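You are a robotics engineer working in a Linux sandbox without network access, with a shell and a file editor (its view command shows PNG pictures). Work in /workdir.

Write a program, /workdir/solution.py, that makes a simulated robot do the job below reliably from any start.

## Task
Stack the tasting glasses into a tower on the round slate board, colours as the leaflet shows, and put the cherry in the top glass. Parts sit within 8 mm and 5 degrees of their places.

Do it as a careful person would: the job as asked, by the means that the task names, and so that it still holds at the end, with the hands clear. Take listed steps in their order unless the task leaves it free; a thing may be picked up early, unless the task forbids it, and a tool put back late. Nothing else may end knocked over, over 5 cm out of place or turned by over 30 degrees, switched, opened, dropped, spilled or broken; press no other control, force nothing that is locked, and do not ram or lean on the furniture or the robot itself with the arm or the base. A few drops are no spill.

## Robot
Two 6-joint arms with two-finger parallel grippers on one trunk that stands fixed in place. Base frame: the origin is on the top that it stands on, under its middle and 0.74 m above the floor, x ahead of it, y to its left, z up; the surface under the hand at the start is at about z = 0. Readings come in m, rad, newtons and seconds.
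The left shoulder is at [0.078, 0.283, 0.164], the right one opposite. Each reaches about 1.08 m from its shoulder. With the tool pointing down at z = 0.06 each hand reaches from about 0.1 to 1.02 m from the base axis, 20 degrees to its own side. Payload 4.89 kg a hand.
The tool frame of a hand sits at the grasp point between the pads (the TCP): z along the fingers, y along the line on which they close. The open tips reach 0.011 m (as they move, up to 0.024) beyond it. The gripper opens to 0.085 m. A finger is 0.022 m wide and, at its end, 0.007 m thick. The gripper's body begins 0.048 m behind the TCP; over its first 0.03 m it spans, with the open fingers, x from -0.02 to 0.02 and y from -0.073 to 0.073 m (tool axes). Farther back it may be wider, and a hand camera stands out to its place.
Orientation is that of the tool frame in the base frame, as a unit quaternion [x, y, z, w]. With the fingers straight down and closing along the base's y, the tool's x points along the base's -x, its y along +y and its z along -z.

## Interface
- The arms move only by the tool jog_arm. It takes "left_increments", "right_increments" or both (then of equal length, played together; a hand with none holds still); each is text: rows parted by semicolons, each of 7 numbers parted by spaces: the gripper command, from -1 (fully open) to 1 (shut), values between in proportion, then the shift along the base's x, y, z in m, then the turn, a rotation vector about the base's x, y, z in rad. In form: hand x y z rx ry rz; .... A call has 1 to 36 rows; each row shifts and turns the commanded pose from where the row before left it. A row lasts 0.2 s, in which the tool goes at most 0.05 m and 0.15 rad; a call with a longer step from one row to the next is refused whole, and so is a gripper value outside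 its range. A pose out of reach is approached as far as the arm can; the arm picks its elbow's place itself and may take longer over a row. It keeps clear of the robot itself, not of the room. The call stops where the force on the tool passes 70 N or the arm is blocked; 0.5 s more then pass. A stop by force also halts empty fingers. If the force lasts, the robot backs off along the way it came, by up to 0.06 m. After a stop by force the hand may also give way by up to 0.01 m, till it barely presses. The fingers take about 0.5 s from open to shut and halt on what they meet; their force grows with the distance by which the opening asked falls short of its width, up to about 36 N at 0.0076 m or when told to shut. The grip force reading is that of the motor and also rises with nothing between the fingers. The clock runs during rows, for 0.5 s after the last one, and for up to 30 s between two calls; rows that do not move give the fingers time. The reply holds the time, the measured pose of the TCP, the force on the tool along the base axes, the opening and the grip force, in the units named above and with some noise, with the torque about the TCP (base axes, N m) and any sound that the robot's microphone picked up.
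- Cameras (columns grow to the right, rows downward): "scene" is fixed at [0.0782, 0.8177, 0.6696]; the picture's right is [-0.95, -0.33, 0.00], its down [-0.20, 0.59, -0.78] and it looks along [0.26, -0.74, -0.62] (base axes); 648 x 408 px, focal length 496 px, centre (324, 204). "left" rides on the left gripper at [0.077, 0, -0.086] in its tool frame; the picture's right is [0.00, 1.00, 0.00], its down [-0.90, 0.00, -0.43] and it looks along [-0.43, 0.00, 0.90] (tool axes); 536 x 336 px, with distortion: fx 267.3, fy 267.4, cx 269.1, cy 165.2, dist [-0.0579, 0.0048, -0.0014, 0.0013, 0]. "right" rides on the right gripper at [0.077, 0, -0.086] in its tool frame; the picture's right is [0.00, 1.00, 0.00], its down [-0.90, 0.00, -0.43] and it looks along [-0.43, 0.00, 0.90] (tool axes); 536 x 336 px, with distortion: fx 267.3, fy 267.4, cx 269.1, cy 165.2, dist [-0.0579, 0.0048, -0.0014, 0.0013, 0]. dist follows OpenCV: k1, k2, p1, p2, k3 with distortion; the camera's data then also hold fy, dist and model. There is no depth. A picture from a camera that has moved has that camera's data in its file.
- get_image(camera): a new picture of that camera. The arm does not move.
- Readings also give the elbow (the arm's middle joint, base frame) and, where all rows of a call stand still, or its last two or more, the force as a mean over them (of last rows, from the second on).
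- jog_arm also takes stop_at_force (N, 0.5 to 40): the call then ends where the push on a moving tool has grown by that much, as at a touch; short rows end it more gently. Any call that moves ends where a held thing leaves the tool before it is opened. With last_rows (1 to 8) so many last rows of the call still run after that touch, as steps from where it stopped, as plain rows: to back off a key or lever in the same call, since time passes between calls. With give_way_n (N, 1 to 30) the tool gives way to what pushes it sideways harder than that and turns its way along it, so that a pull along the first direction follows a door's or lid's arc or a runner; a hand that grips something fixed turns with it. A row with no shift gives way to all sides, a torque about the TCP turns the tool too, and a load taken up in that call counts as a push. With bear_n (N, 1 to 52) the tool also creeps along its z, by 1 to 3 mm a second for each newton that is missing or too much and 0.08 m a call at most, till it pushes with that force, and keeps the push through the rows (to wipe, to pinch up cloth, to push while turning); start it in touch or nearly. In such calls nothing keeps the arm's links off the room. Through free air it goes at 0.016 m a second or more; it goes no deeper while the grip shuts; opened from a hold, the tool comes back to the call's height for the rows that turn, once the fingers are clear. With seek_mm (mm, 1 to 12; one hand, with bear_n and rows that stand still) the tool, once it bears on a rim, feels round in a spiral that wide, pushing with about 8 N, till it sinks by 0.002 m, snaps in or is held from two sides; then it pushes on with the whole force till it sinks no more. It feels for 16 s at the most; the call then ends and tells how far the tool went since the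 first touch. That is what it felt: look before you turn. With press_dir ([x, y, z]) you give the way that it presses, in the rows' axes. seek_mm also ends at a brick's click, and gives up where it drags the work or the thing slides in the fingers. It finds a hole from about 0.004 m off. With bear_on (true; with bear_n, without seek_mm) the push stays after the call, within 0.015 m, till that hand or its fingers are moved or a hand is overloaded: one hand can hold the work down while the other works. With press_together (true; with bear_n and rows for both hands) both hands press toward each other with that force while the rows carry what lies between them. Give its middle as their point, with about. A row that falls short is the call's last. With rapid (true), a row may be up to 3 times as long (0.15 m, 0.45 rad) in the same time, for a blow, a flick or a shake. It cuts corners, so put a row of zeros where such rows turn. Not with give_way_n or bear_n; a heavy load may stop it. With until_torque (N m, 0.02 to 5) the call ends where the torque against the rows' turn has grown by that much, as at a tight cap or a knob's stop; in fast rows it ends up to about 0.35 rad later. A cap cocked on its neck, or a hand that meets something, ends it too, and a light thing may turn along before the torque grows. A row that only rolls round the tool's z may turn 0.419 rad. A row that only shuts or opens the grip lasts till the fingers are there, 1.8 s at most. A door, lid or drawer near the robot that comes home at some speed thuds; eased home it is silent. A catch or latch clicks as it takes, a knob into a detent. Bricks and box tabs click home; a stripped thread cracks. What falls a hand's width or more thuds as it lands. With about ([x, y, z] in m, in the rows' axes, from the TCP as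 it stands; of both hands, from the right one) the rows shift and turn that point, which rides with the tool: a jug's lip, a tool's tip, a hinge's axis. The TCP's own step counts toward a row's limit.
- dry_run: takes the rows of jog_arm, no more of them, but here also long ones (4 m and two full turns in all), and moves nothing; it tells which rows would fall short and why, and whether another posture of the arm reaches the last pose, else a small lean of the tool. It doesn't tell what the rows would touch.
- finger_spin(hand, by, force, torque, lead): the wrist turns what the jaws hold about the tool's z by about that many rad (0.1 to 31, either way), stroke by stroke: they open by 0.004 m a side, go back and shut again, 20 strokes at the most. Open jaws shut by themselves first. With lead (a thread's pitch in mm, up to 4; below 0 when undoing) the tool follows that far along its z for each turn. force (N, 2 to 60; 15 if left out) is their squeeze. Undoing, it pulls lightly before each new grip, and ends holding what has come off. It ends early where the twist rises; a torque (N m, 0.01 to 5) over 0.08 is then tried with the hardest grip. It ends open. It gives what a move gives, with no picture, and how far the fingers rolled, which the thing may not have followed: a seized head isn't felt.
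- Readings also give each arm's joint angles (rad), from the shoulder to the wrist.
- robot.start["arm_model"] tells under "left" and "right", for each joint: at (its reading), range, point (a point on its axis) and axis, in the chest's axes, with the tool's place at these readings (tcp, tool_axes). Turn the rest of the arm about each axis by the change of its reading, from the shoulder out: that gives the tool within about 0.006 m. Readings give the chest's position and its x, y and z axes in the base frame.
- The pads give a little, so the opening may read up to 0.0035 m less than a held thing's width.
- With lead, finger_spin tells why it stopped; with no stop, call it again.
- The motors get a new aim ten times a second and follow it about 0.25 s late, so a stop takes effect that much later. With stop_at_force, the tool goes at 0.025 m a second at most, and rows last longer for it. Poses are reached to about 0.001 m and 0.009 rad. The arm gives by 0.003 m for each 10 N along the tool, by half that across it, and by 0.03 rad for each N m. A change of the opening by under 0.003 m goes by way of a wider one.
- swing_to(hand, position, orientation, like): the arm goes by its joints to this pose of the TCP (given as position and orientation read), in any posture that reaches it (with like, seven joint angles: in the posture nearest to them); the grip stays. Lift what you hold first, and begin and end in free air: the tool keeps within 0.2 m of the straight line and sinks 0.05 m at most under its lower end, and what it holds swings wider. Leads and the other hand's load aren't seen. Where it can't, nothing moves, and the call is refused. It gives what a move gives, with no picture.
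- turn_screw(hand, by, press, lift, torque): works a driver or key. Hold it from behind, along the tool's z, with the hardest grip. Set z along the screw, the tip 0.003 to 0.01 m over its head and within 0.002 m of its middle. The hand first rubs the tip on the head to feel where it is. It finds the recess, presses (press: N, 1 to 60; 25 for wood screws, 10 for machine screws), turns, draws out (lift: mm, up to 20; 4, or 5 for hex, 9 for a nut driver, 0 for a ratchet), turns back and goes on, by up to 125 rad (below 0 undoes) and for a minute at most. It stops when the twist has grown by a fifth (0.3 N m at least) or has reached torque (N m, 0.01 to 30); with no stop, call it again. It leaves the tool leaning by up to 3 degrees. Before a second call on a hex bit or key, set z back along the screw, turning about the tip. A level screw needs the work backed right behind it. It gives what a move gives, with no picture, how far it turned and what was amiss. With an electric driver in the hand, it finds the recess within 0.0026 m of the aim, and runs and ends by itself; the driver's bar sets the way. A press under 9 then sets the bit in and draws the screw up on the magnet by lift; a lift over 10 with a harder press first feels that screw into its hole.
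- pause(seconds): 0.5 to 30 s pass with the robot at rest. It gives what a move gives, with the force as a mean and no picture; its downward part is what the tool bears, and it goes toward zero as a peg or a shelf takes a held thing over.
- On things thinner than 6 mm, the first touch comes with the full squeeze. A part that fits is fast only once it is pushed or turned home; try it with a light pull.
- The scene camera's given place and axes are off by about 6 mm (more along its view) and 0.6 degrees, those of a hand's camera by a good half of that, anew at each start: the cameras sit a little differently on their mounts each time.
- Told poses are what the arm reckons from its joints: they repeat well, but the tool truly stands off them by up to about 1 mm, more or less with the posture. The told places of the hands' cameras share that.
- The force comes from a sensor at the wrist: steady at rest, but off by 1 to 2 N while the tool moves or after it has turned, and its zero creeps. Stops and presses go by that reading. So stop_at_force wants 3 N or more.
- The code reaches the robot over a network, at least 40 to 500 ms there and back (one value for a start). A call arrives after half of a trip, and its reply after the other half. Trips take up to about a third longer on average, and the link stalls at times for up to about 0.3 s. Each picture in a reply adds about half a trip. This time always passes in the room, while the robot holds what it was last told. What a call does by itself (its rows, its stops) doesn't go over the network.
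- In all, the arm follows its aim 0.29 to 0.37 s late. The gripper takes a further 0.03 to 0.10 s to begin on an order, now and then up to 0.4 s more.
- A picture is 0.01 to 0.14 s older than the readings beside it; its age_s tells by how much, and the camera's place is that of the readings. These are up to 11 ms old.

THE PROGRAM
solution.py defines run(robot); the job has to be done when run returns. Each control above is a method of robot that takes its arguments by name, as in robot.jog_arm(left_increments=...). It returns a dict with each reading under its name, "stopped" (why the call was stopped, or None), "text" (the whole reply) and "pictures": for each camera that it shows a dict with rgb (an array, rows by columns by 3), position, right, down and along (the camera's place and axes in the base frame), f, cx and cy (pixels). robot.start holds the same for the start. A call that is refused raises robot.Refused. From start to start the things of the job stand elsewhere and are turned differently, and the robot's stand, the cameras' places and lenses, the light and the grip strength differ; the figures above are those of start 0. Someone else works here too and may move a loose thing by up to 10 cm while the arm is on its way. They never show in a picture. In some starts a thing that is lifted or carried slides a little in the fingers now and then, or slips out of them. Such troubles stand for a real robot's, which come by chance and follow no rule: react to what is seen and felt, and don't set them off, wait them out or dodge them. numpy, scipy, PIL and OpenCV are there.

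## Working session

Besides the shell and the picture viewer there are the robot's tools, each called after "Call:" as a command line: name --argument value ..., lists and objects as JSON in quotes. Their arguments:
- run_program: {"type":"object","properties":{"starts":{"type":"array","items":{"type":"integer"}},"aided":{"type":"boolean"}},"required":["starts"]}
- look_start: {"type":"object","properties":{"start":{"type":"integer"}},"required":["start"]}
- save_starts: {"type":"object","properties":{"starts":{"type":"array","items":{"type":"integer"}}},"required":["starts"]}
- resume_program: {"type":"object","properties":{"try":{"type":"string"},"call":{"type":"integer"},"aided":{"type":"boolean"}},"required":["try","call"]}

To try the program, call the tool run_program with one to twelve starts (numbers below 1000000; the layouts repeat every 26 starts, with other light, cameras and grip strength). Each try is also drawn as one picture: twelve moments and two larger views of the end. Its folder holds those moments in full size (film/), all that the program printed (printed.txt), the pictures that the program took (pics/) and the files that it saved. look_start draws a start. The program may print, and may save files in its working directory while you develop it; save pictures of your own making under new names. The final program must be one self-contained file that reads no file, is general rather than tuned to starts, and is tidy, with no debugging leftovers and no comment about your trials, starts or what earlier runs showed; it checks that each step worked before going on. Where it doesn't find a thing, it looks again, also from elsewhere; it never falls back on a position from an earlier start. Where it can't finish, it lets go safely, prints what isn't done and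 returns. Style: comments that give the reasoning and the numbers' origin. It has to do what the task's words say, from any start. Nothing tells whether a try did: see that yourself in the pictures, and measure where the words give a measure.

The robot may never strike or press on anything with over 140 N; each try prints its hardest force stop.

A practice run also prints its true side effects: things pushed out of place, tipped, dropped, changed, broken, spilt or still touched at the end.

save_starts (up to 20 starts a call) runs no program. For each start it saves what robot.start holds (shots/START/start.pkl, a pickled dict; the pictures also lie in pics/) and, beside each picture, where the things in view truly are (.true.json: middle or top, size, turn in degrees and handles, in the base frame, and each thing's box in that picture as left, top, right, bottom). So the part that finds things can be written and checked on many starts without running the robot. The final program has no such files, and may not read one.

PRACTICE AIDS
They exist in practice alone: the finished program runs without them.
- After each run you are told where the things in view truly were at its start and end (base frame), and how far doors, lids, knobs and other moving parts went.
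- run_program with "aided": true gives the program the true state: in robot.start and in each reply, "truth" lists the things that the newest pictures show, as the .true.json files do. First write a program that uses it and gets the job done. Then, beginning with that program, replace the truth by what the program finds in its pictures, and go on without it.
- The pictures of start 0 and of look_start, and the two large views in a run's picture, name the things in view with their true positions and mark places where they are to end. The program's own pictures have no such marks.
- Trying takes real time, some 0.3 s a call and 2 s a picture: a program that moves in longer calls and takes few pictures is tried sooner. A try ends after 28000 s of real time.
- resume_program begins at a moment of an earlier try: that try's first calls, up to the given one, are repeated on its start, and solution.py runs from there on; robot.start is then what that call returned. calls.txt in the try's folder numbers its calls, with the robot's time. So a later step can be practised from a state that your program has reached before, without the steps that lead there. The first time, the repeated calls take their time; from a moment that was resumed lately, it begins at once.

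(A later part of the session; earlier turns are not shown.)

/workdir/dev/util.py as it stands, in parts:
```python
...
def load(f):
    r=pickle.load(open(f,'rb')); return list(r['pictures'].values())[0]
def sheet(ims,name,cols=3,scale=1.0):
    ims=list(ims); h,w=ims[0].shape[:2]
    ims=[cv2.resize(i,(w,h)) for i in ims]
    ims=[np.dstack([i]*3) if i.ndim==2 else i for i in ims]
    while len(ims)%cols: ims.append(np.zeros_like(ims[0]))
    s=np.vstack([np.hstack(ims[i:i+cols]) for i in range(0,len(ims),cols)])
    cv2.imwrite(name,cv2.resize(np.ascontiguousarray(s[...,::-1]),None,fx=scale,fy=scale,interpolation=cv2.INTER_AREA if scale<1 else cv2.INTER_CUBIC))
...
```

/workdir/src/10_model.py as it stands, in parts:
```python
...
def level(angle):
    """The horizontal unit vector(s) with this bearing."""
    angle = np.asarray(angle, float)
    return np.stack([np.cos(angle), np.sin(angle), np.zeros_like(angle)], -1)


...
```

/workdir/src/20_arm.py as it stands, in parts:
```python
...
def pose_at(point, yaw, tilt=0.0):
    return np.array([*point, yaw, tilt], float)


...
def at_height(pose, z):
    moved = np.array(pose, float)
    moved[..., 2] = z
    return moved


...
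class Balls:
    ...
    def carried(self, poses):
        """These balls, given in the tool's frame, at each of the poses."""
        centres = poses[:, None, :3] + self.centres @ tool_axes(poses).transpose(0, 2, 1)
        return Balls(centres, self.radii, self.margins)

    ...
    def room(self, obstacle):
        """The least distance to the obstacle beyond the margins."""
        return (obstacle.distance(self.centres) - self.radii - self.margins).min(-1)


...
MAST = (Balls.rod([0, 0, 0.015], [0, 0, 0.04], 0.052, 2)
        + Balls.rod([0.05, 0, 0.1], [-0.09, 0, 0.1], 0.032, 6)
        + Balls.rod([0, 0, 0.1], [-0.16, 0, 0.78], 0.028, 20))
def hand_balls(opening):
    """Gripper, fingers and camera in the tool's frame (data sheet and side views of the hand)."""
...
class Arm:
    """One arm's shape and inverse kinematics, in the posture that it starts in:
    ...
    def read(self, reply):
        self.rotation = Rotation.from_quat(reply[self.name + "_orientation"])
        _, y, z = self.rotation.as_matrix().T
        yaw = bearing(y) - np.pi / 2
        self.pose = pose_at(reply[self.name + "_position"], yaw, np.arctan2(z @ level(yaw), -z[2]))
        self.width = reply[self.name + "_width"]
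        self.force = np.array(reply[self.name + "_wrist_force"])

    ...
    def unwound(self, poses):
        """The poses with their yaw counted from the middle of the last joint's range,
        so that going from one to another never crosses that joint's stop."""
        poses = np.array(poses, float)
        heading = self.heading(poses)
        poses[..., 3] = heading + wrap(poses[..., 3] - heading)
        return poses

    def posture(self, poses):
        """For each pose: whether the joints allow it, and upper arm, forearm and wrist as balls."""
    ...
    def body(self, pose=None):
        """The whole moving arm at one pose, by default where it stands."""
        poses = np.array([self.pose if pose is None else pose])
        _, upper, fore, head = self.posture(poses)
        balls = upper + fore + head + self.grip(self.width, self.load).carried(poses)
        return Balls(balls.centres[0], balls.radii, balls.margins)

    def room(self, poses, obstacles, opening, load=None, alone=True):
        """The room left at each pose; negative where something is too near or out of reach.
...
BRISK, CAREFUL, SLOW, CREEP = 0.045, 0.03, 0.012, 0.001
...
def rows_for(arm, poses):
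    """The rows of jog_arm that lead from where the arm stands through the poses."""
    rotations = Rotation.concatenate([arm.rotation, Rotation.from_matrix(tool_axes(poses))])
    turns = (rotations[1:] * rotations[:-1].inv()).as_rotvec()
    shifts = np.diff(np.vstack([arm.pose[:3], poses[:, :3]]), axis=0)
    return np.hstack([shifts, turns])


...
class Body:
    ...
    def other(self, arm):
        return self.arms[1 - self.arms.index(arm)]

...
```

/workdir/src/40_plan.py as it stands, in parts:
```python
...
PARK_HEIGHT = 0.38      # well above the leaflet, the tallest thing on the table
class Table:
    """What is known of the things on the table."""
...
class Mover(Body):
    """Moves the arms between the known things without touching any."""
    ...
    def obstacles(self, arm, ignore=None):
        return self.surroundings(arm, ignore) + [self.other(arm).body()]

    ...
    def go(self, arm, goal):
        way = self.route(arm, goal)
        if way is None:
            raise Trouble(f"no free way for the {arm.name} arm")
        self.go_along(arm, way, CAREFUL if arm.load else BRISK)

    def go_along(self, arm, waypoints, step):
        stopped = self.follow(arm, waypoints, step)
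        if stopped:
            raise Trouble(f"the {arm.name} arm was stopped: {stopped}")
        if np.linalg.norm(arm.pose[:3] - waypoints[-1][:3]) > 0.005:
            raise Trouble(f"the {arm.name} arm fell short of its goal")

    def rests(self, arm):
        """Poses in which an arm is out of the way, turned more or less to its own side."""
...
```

```bash
cd /workdir; for s in 0 1 2 3 5 15; do echo "== $s"; python3 - <<E
import re,numpy as np
prev=None
for l in open('runs/008_start$s/log.txt'):
    l=l.rstrip()
    if l.startswith(' held'):
        v=[float(x) for x in re.findall(r'-?\d+\.?\d*(?:e-?\d+)?',l)]
        if v[2]<-.0225 or v[3]>1 or abs(v[0])>.002 or abs(v[1])>.002: print(plan,l)
    elif l.startswith(' placed'):
        v=[float(x) for x in re.findall(r'-?\d+\.?\d*(?:e-?\d+)?',l)]
        if np.hypot(v[0],v[1])>.002: print(plan,l)
    elif l.startswith('plan'): plan=' '.join(l.split()[1:3])+' t'+l.split(']')[0].split()[-1]
    elif not l.startswith((' grip',' set')) and l!=prev: print(l[:250])
    prev=l
E
done
```

```text
== 0
MOVED [ 0.156 -0.095  0.03 ] [ 0.062 -0.085  0.03 ]
trouble moved
blue left t0.  held [-0.002  -0.0009 -0.0187] 3 0.0504
cocktail right t-0.25  placed [-0.003 -0.007 -0.035] 41
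cpu 8.094093928
== 1
blue right t0.  placed [-0.0025 -0.0014  0.    ] 0
  STOP 182.0 stopped in row 7 (left hand): the held thing left the tool; the commanded pose is now the measured one []
LOST? the left arm was stopped: stopped in row 7 (left hand): the held thing left the tool; the commanded pose is now the measured one 0.0426 [0.436 0.277 0.129 0.004 0.002]
[([0.088, 0.161, 0.03], 0), ([0.433, 0.269, 0.03], 0), ([0.429, -0.136, 0.03], 0)]
trouble the left arm was stopped: stopped in row 7 (left hand): the held thing left the tool; the commanded pose is now the measured one
cocktail right t0.25  held [ 0.0003 -0.0003 -0.0164] 2 0.0228
cocktail right t0.25  placed [ 0.004 -0.002 -0.036] 0
cpu 8.517205694
== 2
clear right t0.  held [-0.0001 -0.0012 -0.0201] 2 0.0504
  STOP 325.1 stopped in row 14 (left hand): the arm was blocked (arm near the robot's body); the commanded pose is now the measured one []
trouble the left arm was stopped: stopped in row 14 (left hand): the arm was blocked (arm near the robot's body); the commanded pose is now the measured one
  STOP 326.4 None ["left hand out of reach, approached as far as the arm can: row 1 (row 1: the arm would meet the robot's body; short by 0.007 m and 0.017 rad)"]
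trouble the left arm fell short of its goal
  STOP 327.8 None ["left hand out of reach, approached as far as the arm can: row 1 (row 1: the arm would meet the robot's body; short by 0.007 m and 0.035 rad)"]
trouble the left arm fell short of its goal
cpu 8.823338768
== 3
cpu 7.636811269
== 5
  STOP 201.0 None ['left hand out of reach, approached as far as the arm can: row 15 (row 15: the arm would meet the other arm; short by 0.003 m and 0.017 rad)']
trouble the left arm fell short of its goal
  STOP 202.5 stopped in row 1 (left hand): the arm was blocked (arm near the other arm); the commanded pose is now the measured one ['left hand out of reach, approached as far as the arm can: row 1 (row 1: the arm would meet the other arm; short by 0
trouble the left arm was stopped: stopped in row 1 (left hand): the arm was blocked (arm near the other arm); the commanded pose is now the measured one
  STOP 204.2 None ['left hand out of reach, approached as far as the arm can: row 1 (row 1: the arm would meet the other arm; short by 0.007 m and 0.035 rad)']
trouble the left arm fell short of its goal
  STOP 238.0 None ['left hand out of reach, approached as far as the arm can: row 12 (row 12: the arm would meet the other arm; short by 0.006 m and 0.0 rad)']
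trouble the left arm fell short of its goal
  STOP 239.7 None ['left hand out of reach, approached as far as the arm can: row 2 (row 2: the arm would meet the other arm; short by 0.003 m and 0.0 rad)']
trouble the left arm fell short of its goal
  STOP 241.3 None ['left hand out of reach, approached as far as the arm can: row 1 (row 1: the arm would meet the other arm; short by 0.003 m and 0.0 rad)']
trouble the left arm fell short of its goal
  STOP 261.0 stopped in row 7 (right hand): the held thing left the tool; the commanded pose is now the measured one []
LOST? the right arm was stopped: stopped in row 7 (right hand): the held thing left the tool; the commanded pose is now the measured one 0.042 [ 0.247 -0.13   0.13   0.004  0.   ]
[([0.247, -0.132, 0.03], 0), ([0.165, 0.255, 0.03], 0), ([0.063, -0.162, 0.03], 0)]
trouble the right arm was stopped: stopped in row 7 (right hand): the held thing left the tool; the commanded pose is now the measured one
cocktail right t-0.25  held [-0.0002 -0.0002 -0.0169] 2 0.0224
cpu 9.589886106
== 15
MOVED LATE [0.466 0.503 0.03 ] [0.442 0.561 0.035]
trouble moved
  STOP 177.1 stopped in row 5 (left hand): the arm was blocked (arm near the robot's body); the commanded pose is now the measured one []
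trouble the left arm was stopped: stopped in row 5 (left hand): the arm was blocked (arm near the robot's body); the commanded pose is now the measured one
  STOP 178.7 None ["left hand out of reach, approached as far as the arm can: row 2 (row 2: the arm would meet the robot's body; short by 0.02 m and 0.052 rad)"]
trouble the left arm fell short of its goal
  STOP 179.9 None ["left hand out of reach, approached as far as the arm can: row 1 (row 1: the arm would meet the robot's body; short by 0.016 m and 0.035 rad)"]
trouble the left arm fell short of its goal
trouble no free way for the left arm
trouble no free way for the left arm
trouble no free way for the left arm
trouble no free way for the left arm
trouble no free way for the left arm
trouble no free way for the left arm
cocktail right t0.  placed [ 0.297 -0.096 -0.173] 41
look no free way for the left arm
cpu 38.53968156
```

View /workdir/runs/008_start0/film.png

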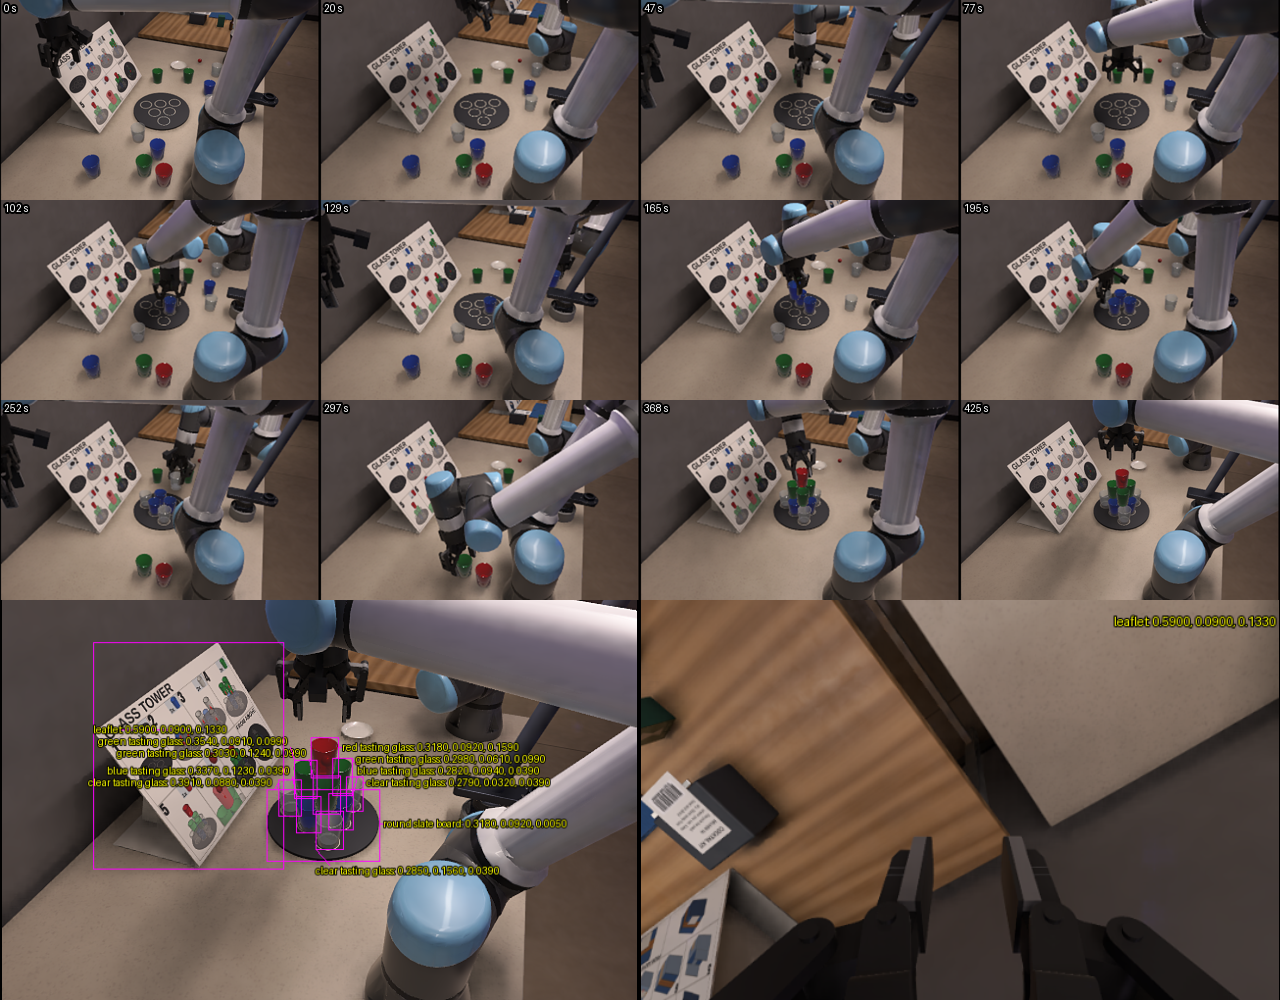

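```bash
cd /workdir
cat src/10_model.py src/20_arm.py src/40_plan.py - > solution.py <<'E'
import pickle,re
def run(robot):
    m=Mover(robot,Table()); rng=np.random.default_rng(int(robot.start['left_position'][0]*1e4)); out=[]
    for arm in m.arms: m.go_along(arm,[at_height(arm.pose,PARK_HEIGHT)],BRISK)
    for arm in m.arms:
      o=m.other(arm)
      for k in (0,3,4,5):
        m.go(arm,m.rests(arm)[1]); m.go(o,m.rests(o)[k])
        m.go(arm,pose_at([.38,arm.side*.25,.33],0))
        for i in range(45):
            kind=i%3
            tgt=[arm.base,np.array([0,0,0]),o.base][kind]
            for _ in range(300):
                ang=rng.uniform(-1.6,1.6); z=rng.uniform(.04,.25); yaw=rng.uniform(-3,3); tilt=rng.choice([0,0,.25,-.25,.5,-.5])
                a=at_height(pose_at(tgt+level(ang)*.34,yaw,tilt),z); b=at_height(pose_at(tgt+level(ang)*.08,yaw,tilt),z)
                P=arm.unwound([arm.pose,a]); pre=np.linspace(P[0],P[1],9)[1:]
                if arm.room(np.linspace(P[0],P[1],40),m.obstacles(arm),.085).min()>0.02: break
            else: continue
            poses=np.vstack([pre,np.linspace(a,b,29)[1:]])
            rows=rows_for(arm,poses)
            r=robot.dry_run(**{arm.name+'_increments':';'.join(' '.join(f'{v:.6f}' for v in (-1,*row)) for row in rows)})
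            out.append((arm.name,o.pose,poses,r['text']))
    pickle.dump((robot.start,out),open('dry.pkl','wb'))
E
cat > dev/t_dry.py <<'E'
import pickle,glob,re,sys
exec(open('src/10_model.py').read()+open('src/20_arm.py').read())
res={}
for f in glob.glob('runs/009_*/dry.pkl'):
    st,out=pickle.load(open(f,'rb')); A={n:Arm(n,st) for n in ('left','right')}
    for n,op,poses,text in out:
        a=A[n]; o=A['left' if n=='right' else 'right']
        mm=re.search(r'\(row (\d+): ([^;]*)',text)
        k=int(mm[1])-1 if mm else 35; why=mm[2] if mm else 'none '+text[:60]
        P=poses[k:k+1]; al,up,fo,he=a.posture(P); ha=hand_balls(.085).carried(P); ob=o.body(op)
        d=dict(hc=ha.room(a.column),wc=he.room(a.column),hu=ha.room(up),wu=he.room(up),hf=ha.room(fo),hm=ha.room(MAST),am=(up+fo+he).room(MAST),ho=ha.room(ob),ao=(up+fo+he).room(ob),hk=ha.room(o.column),ak=(fo+he).room(o.column))
        kk=min(d,key=lambda x:d[x][0]); res.setdefault((why,kk if al[0] else 'notallowed'),[]).append(int(d[kk][0]*1000))
for k in sorted(res): v=sorted(res[k]); print(k,len(v),np.percentile(v,[0,25,50,75,90,100]).round() if k[1]!='notallowed' else '')
E
```

```text
(no output)
```

Call:
run_program --starts '[4,14]' --aided true

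```text
start 4: the program ran to its end; ended at 157 s after 386 calls; force stops 0; side effects: none; picture: runs/009_start4/film.png
truly, at the start (base frame, m): round slate board middle [0.31, 0.11, 0.005], turned -90.0 degrees; blue tasting glass middle [0.301, 0.333, 0.03], turned -40.0 degrees; blue tasting glass middle [0.281, -0.093, 0.03], turned 157.0 degrees; blue tasting glass middle [0.402, 0.295, 0.03], turned 90.0 degrees; clear tasting glass middle [0.426, -0.395, 0.03], turned 131.0 degrees; clear tasting glass middle [0.338, 0.572, 0.03], turned -97.0 degrees; clear tasting glass middle [0.389, -0.158, 0.03], turned -134.0 degrees; green tasting glass middle [0.115, -0.235, 0.03], turned 39.0 degrees; green tasting glass middle [0.263, 0.449, 0.03], turned 20.0 degrees; green tasting glass middle [0.479, -0.218, 0.03], turned -165.0 degrees; red tasting glass middle [0.129, 0.088, 0.03], turned -59.0 degrees; cocktail cherry middle [0.257, -0.223, 0.01], turned -25.0 degrees; leaflet middle [0.585, 0.089, 0.133], turned -87.0 degrees; cherry dish middle [0.35, -0.28, 0.006], turned -90.0 degrees
truly, at the end (base frame, m): round slate board middle [0.31, 0.11, 0.005], turned -90.0 degrees; blue tasting glass middle [0.301, 0.333, 0.03], turned -40.0 degrees; blue tasting glass middle [0.281, -0.093, 0.03], turned 157.0 degrees; blue tasting glass middle [0.402, 0.295, 0.03], turned 90.0 degrees; clear tasting glass middle [0.426, -0.395, 0.03], turned 131.0 degrees; clear tasting glass middle [0.338, 0.572, 0.03], turned -97.0 degrees; clear tasting glass middle [0.389, -0.158, 0.03], turned -134.0 degrees; green tasting glass middle [0.115, -0.235, 0.03], turned 39.0 degrees; green tasting glass middle [0.263, 0.449, 0.03], turned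 20.0 degrees; green tasting glass middle [0.479, -0.218, 0.03], turned -165.0 degrees; red tasting glass middle [0.129, 0.088, 0.03], turned -59.0 degrees; cocktail cherry middle [0.257, -0.223, 0.01], turned -25.0 degrees; cherry dish middle [0.35, -0.28, 0.006], turned -90.0 degrees; leaflet middle [0.585, 0.089, 0.133], turned -87.0 degrees

start 14: the program ran to its end; ended at 86 s after 386 calls; force stops 0; side effects: none; picture: runs/009_start14/film.png
truly, at the start (base frame, m): round slate board middle [0.287, 0.017, 0.005], turned -86.0 degrees; blue tasting glass middle [0.329, 0.391, 0.03], turned -65.0 degrees; blue tasting glass middle [0.094, -0.057, 0.03], turned -20.0 degrees; blue tasting glass middle [0.096, 0.195, 0.03], turned 31.0 degrees; clear tasting glass middle [0.417, -0.288, 0.03], turned 12.0 degrees; clear tasting glass middle [0.319, 0.2, 0.03], turned 54.0 degrees; clear tasting glass middle [0.267, -0.245, 0.03], turned 10.0 degrees; green tasting glass middle [0.15, -0.255, 0.03], turned 42.0 degrees; green tasting glass middle [0.187, 0.19, 0.03], turned 20.0 degrees; green tasting glass middle [0.381, -0.16, 0.03], turned -81.0 degrees; red tasting glass middle [0.454, 0.338, 0.03], turned -6.0 degrees; cocktail cherry middle [0.4, -0.423, 0.01], turned -50.0 degrees; leaflet middle [0.57, 0.014, 0.133], turned -96.0 degrees; cherry dish middle [0.35, -0.38, 0.006], turned -90.0 degrees
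truly, at the end (base frame, m): round slate board middle [0.287, 0.017, 0.005], turned -86.0 degrees; blue tasting glass middle [0.329, 0.391, 0.03], turned -65.0 degrees; blue tasting glass middle [0.094, -0.057, 0.03], turned -20.0 degrees; blue tasting glass middle [0.096, 0.195, 0.03], turned 31.0 degrees; clear tasting glass middle [0.417, -0.288, 0.03], turned 12.0 degrees; clear tasting glass middle [0.319, 0.2, 0.03], turned 54.0 degrees; clear tasting glass middle [0.267, -0.245, 0.03], turned 10.0 degrees; green tasting glass middle [0.15, -0.255, 0.03], turned 42.0 degrees; green tasting glass middle [0.187, 0.19, 0.03], turned 20.0 degrees; green tasting glass middle [0.381, -0.16, 0.03], turned -81.0 degrees; red tasting glass middle [0.454, 0.338, 0.03], turned -6.0 degrees; cocktail cherry middle [0.4, -0.423, 0.01], turned -50.0 degrees; cherry dish middle [0.35, -0.38, 0.006], turned -90.0 degrees; leaflet middle [0.57, 0.014, 0.133], turned -96.0 degrees
```

```bash
cd /workdir; python3 dev/t_dry.py
```

```text
('joint 6 at its end (1 is at the shoulder)', 'notallowed') 37 
('none every row is in reach', 'am') 17 [-28. -17.  -5.   2.  19.  25.]
('none every row is in reach', 'ao') 1 [4. 4. 4. 4. 4. 4.]
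('none every row is in reach', 'hm') 138 [-37. -11.   5.  17.  27.  69.]
('none every row is in reach', 'notallowed') 3 
("the arm can't take that pose from this posture", 'notallowed') 4 
('the arm would meet the other arm', 'ak') 1 [-4. -4. -4. -4. -4. -4.]
('the arm would meet the other arm', 'am') 2 [-11. -11. -10. -10. -10. -10.]
('the arm would meet the other arm', 'ao') 83 [-35. -14.  -5.   4.   8.  24.]
('the arm would meet the other arm', 'hk') 15 [-25. -14.  -5.   4.  10.  16.]
('the arm would meet the other arm', 'ho') 127 [-43. -10.   0.  11.  15.  22.]
('the arm would meet the other arm', 'notallowed') 7 
("the arm would meet the robot's body", 'am') 41 [-40. -31. -20. -15.  -2.  29.]
("the arm would meet the robot's body", 'hc') 3 [-2.  3.  8.  8.  9.  9.]
("the arm would meet the robot's body", 'hm') 47 [-48. -44. -38. -29. -20.  -7.]
("the arm would meet the robot's body", 'ho') 4 [-3. -2. -1. -0.  0.  1.]
("the arm would meet the robot's body", 'hu') 111 [-28.   3.   8.  12.  14.  29.]
("the arm would meet the robot's body", 'notallowed') 68 
("the arm would meet the robot's body", 'wc') 4 [ 8. 10. 10. 10. 10. 10.]
("the arm would meet the robot's body", 'wu') 7 [4. 6. 8. 8. 8. 8.]
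```

```bash
cd /workdir
cat > dev/t_col.py <<'E'
import sys; sys.path.insert(0,'dev')
from util import *
ims=[]
for s,k in ((0,3),(1,2),(2,6),(5,6),(15,2)):
    p=load(sorted(glob.glob(f'runs/008_start{s}/*survey.pkl'))[k]); rgb=p['rgb']
    L=np.log(cv2.GaussianBlur(rgb.astype(np.float32),(0,0),1.2)+4)
    rb=L[...,0]-L[...,2]; g=L[...,1]-(L[...,0]+L[...,2])/2
    print(np.median(rb),np.median(g),np.median(rgb.reshape(-1,3),0))
    ims+=[rgb,np.clip(128+(rb-np.median(rb))*500,0,255).astype(np.uint8),np.clip(128+(g-np.median(g))*1000,0,255).astype(np.uint8)]
sheet(ims,'my/a.jpg',3,0.9)
E
python3 dev/t_col.py
```

```text
0.15652728 -0.025241375 [140. 124. 114.]
0.27342486 0.0010008812 [131. 119. 103.]
0.2885108 -0.012742758 [148. 132. 114.]
0.2018112 -0.0110423565 [132. 120. 105.]
0.23889661 -0.009747744 [148. 134. 118.]
```

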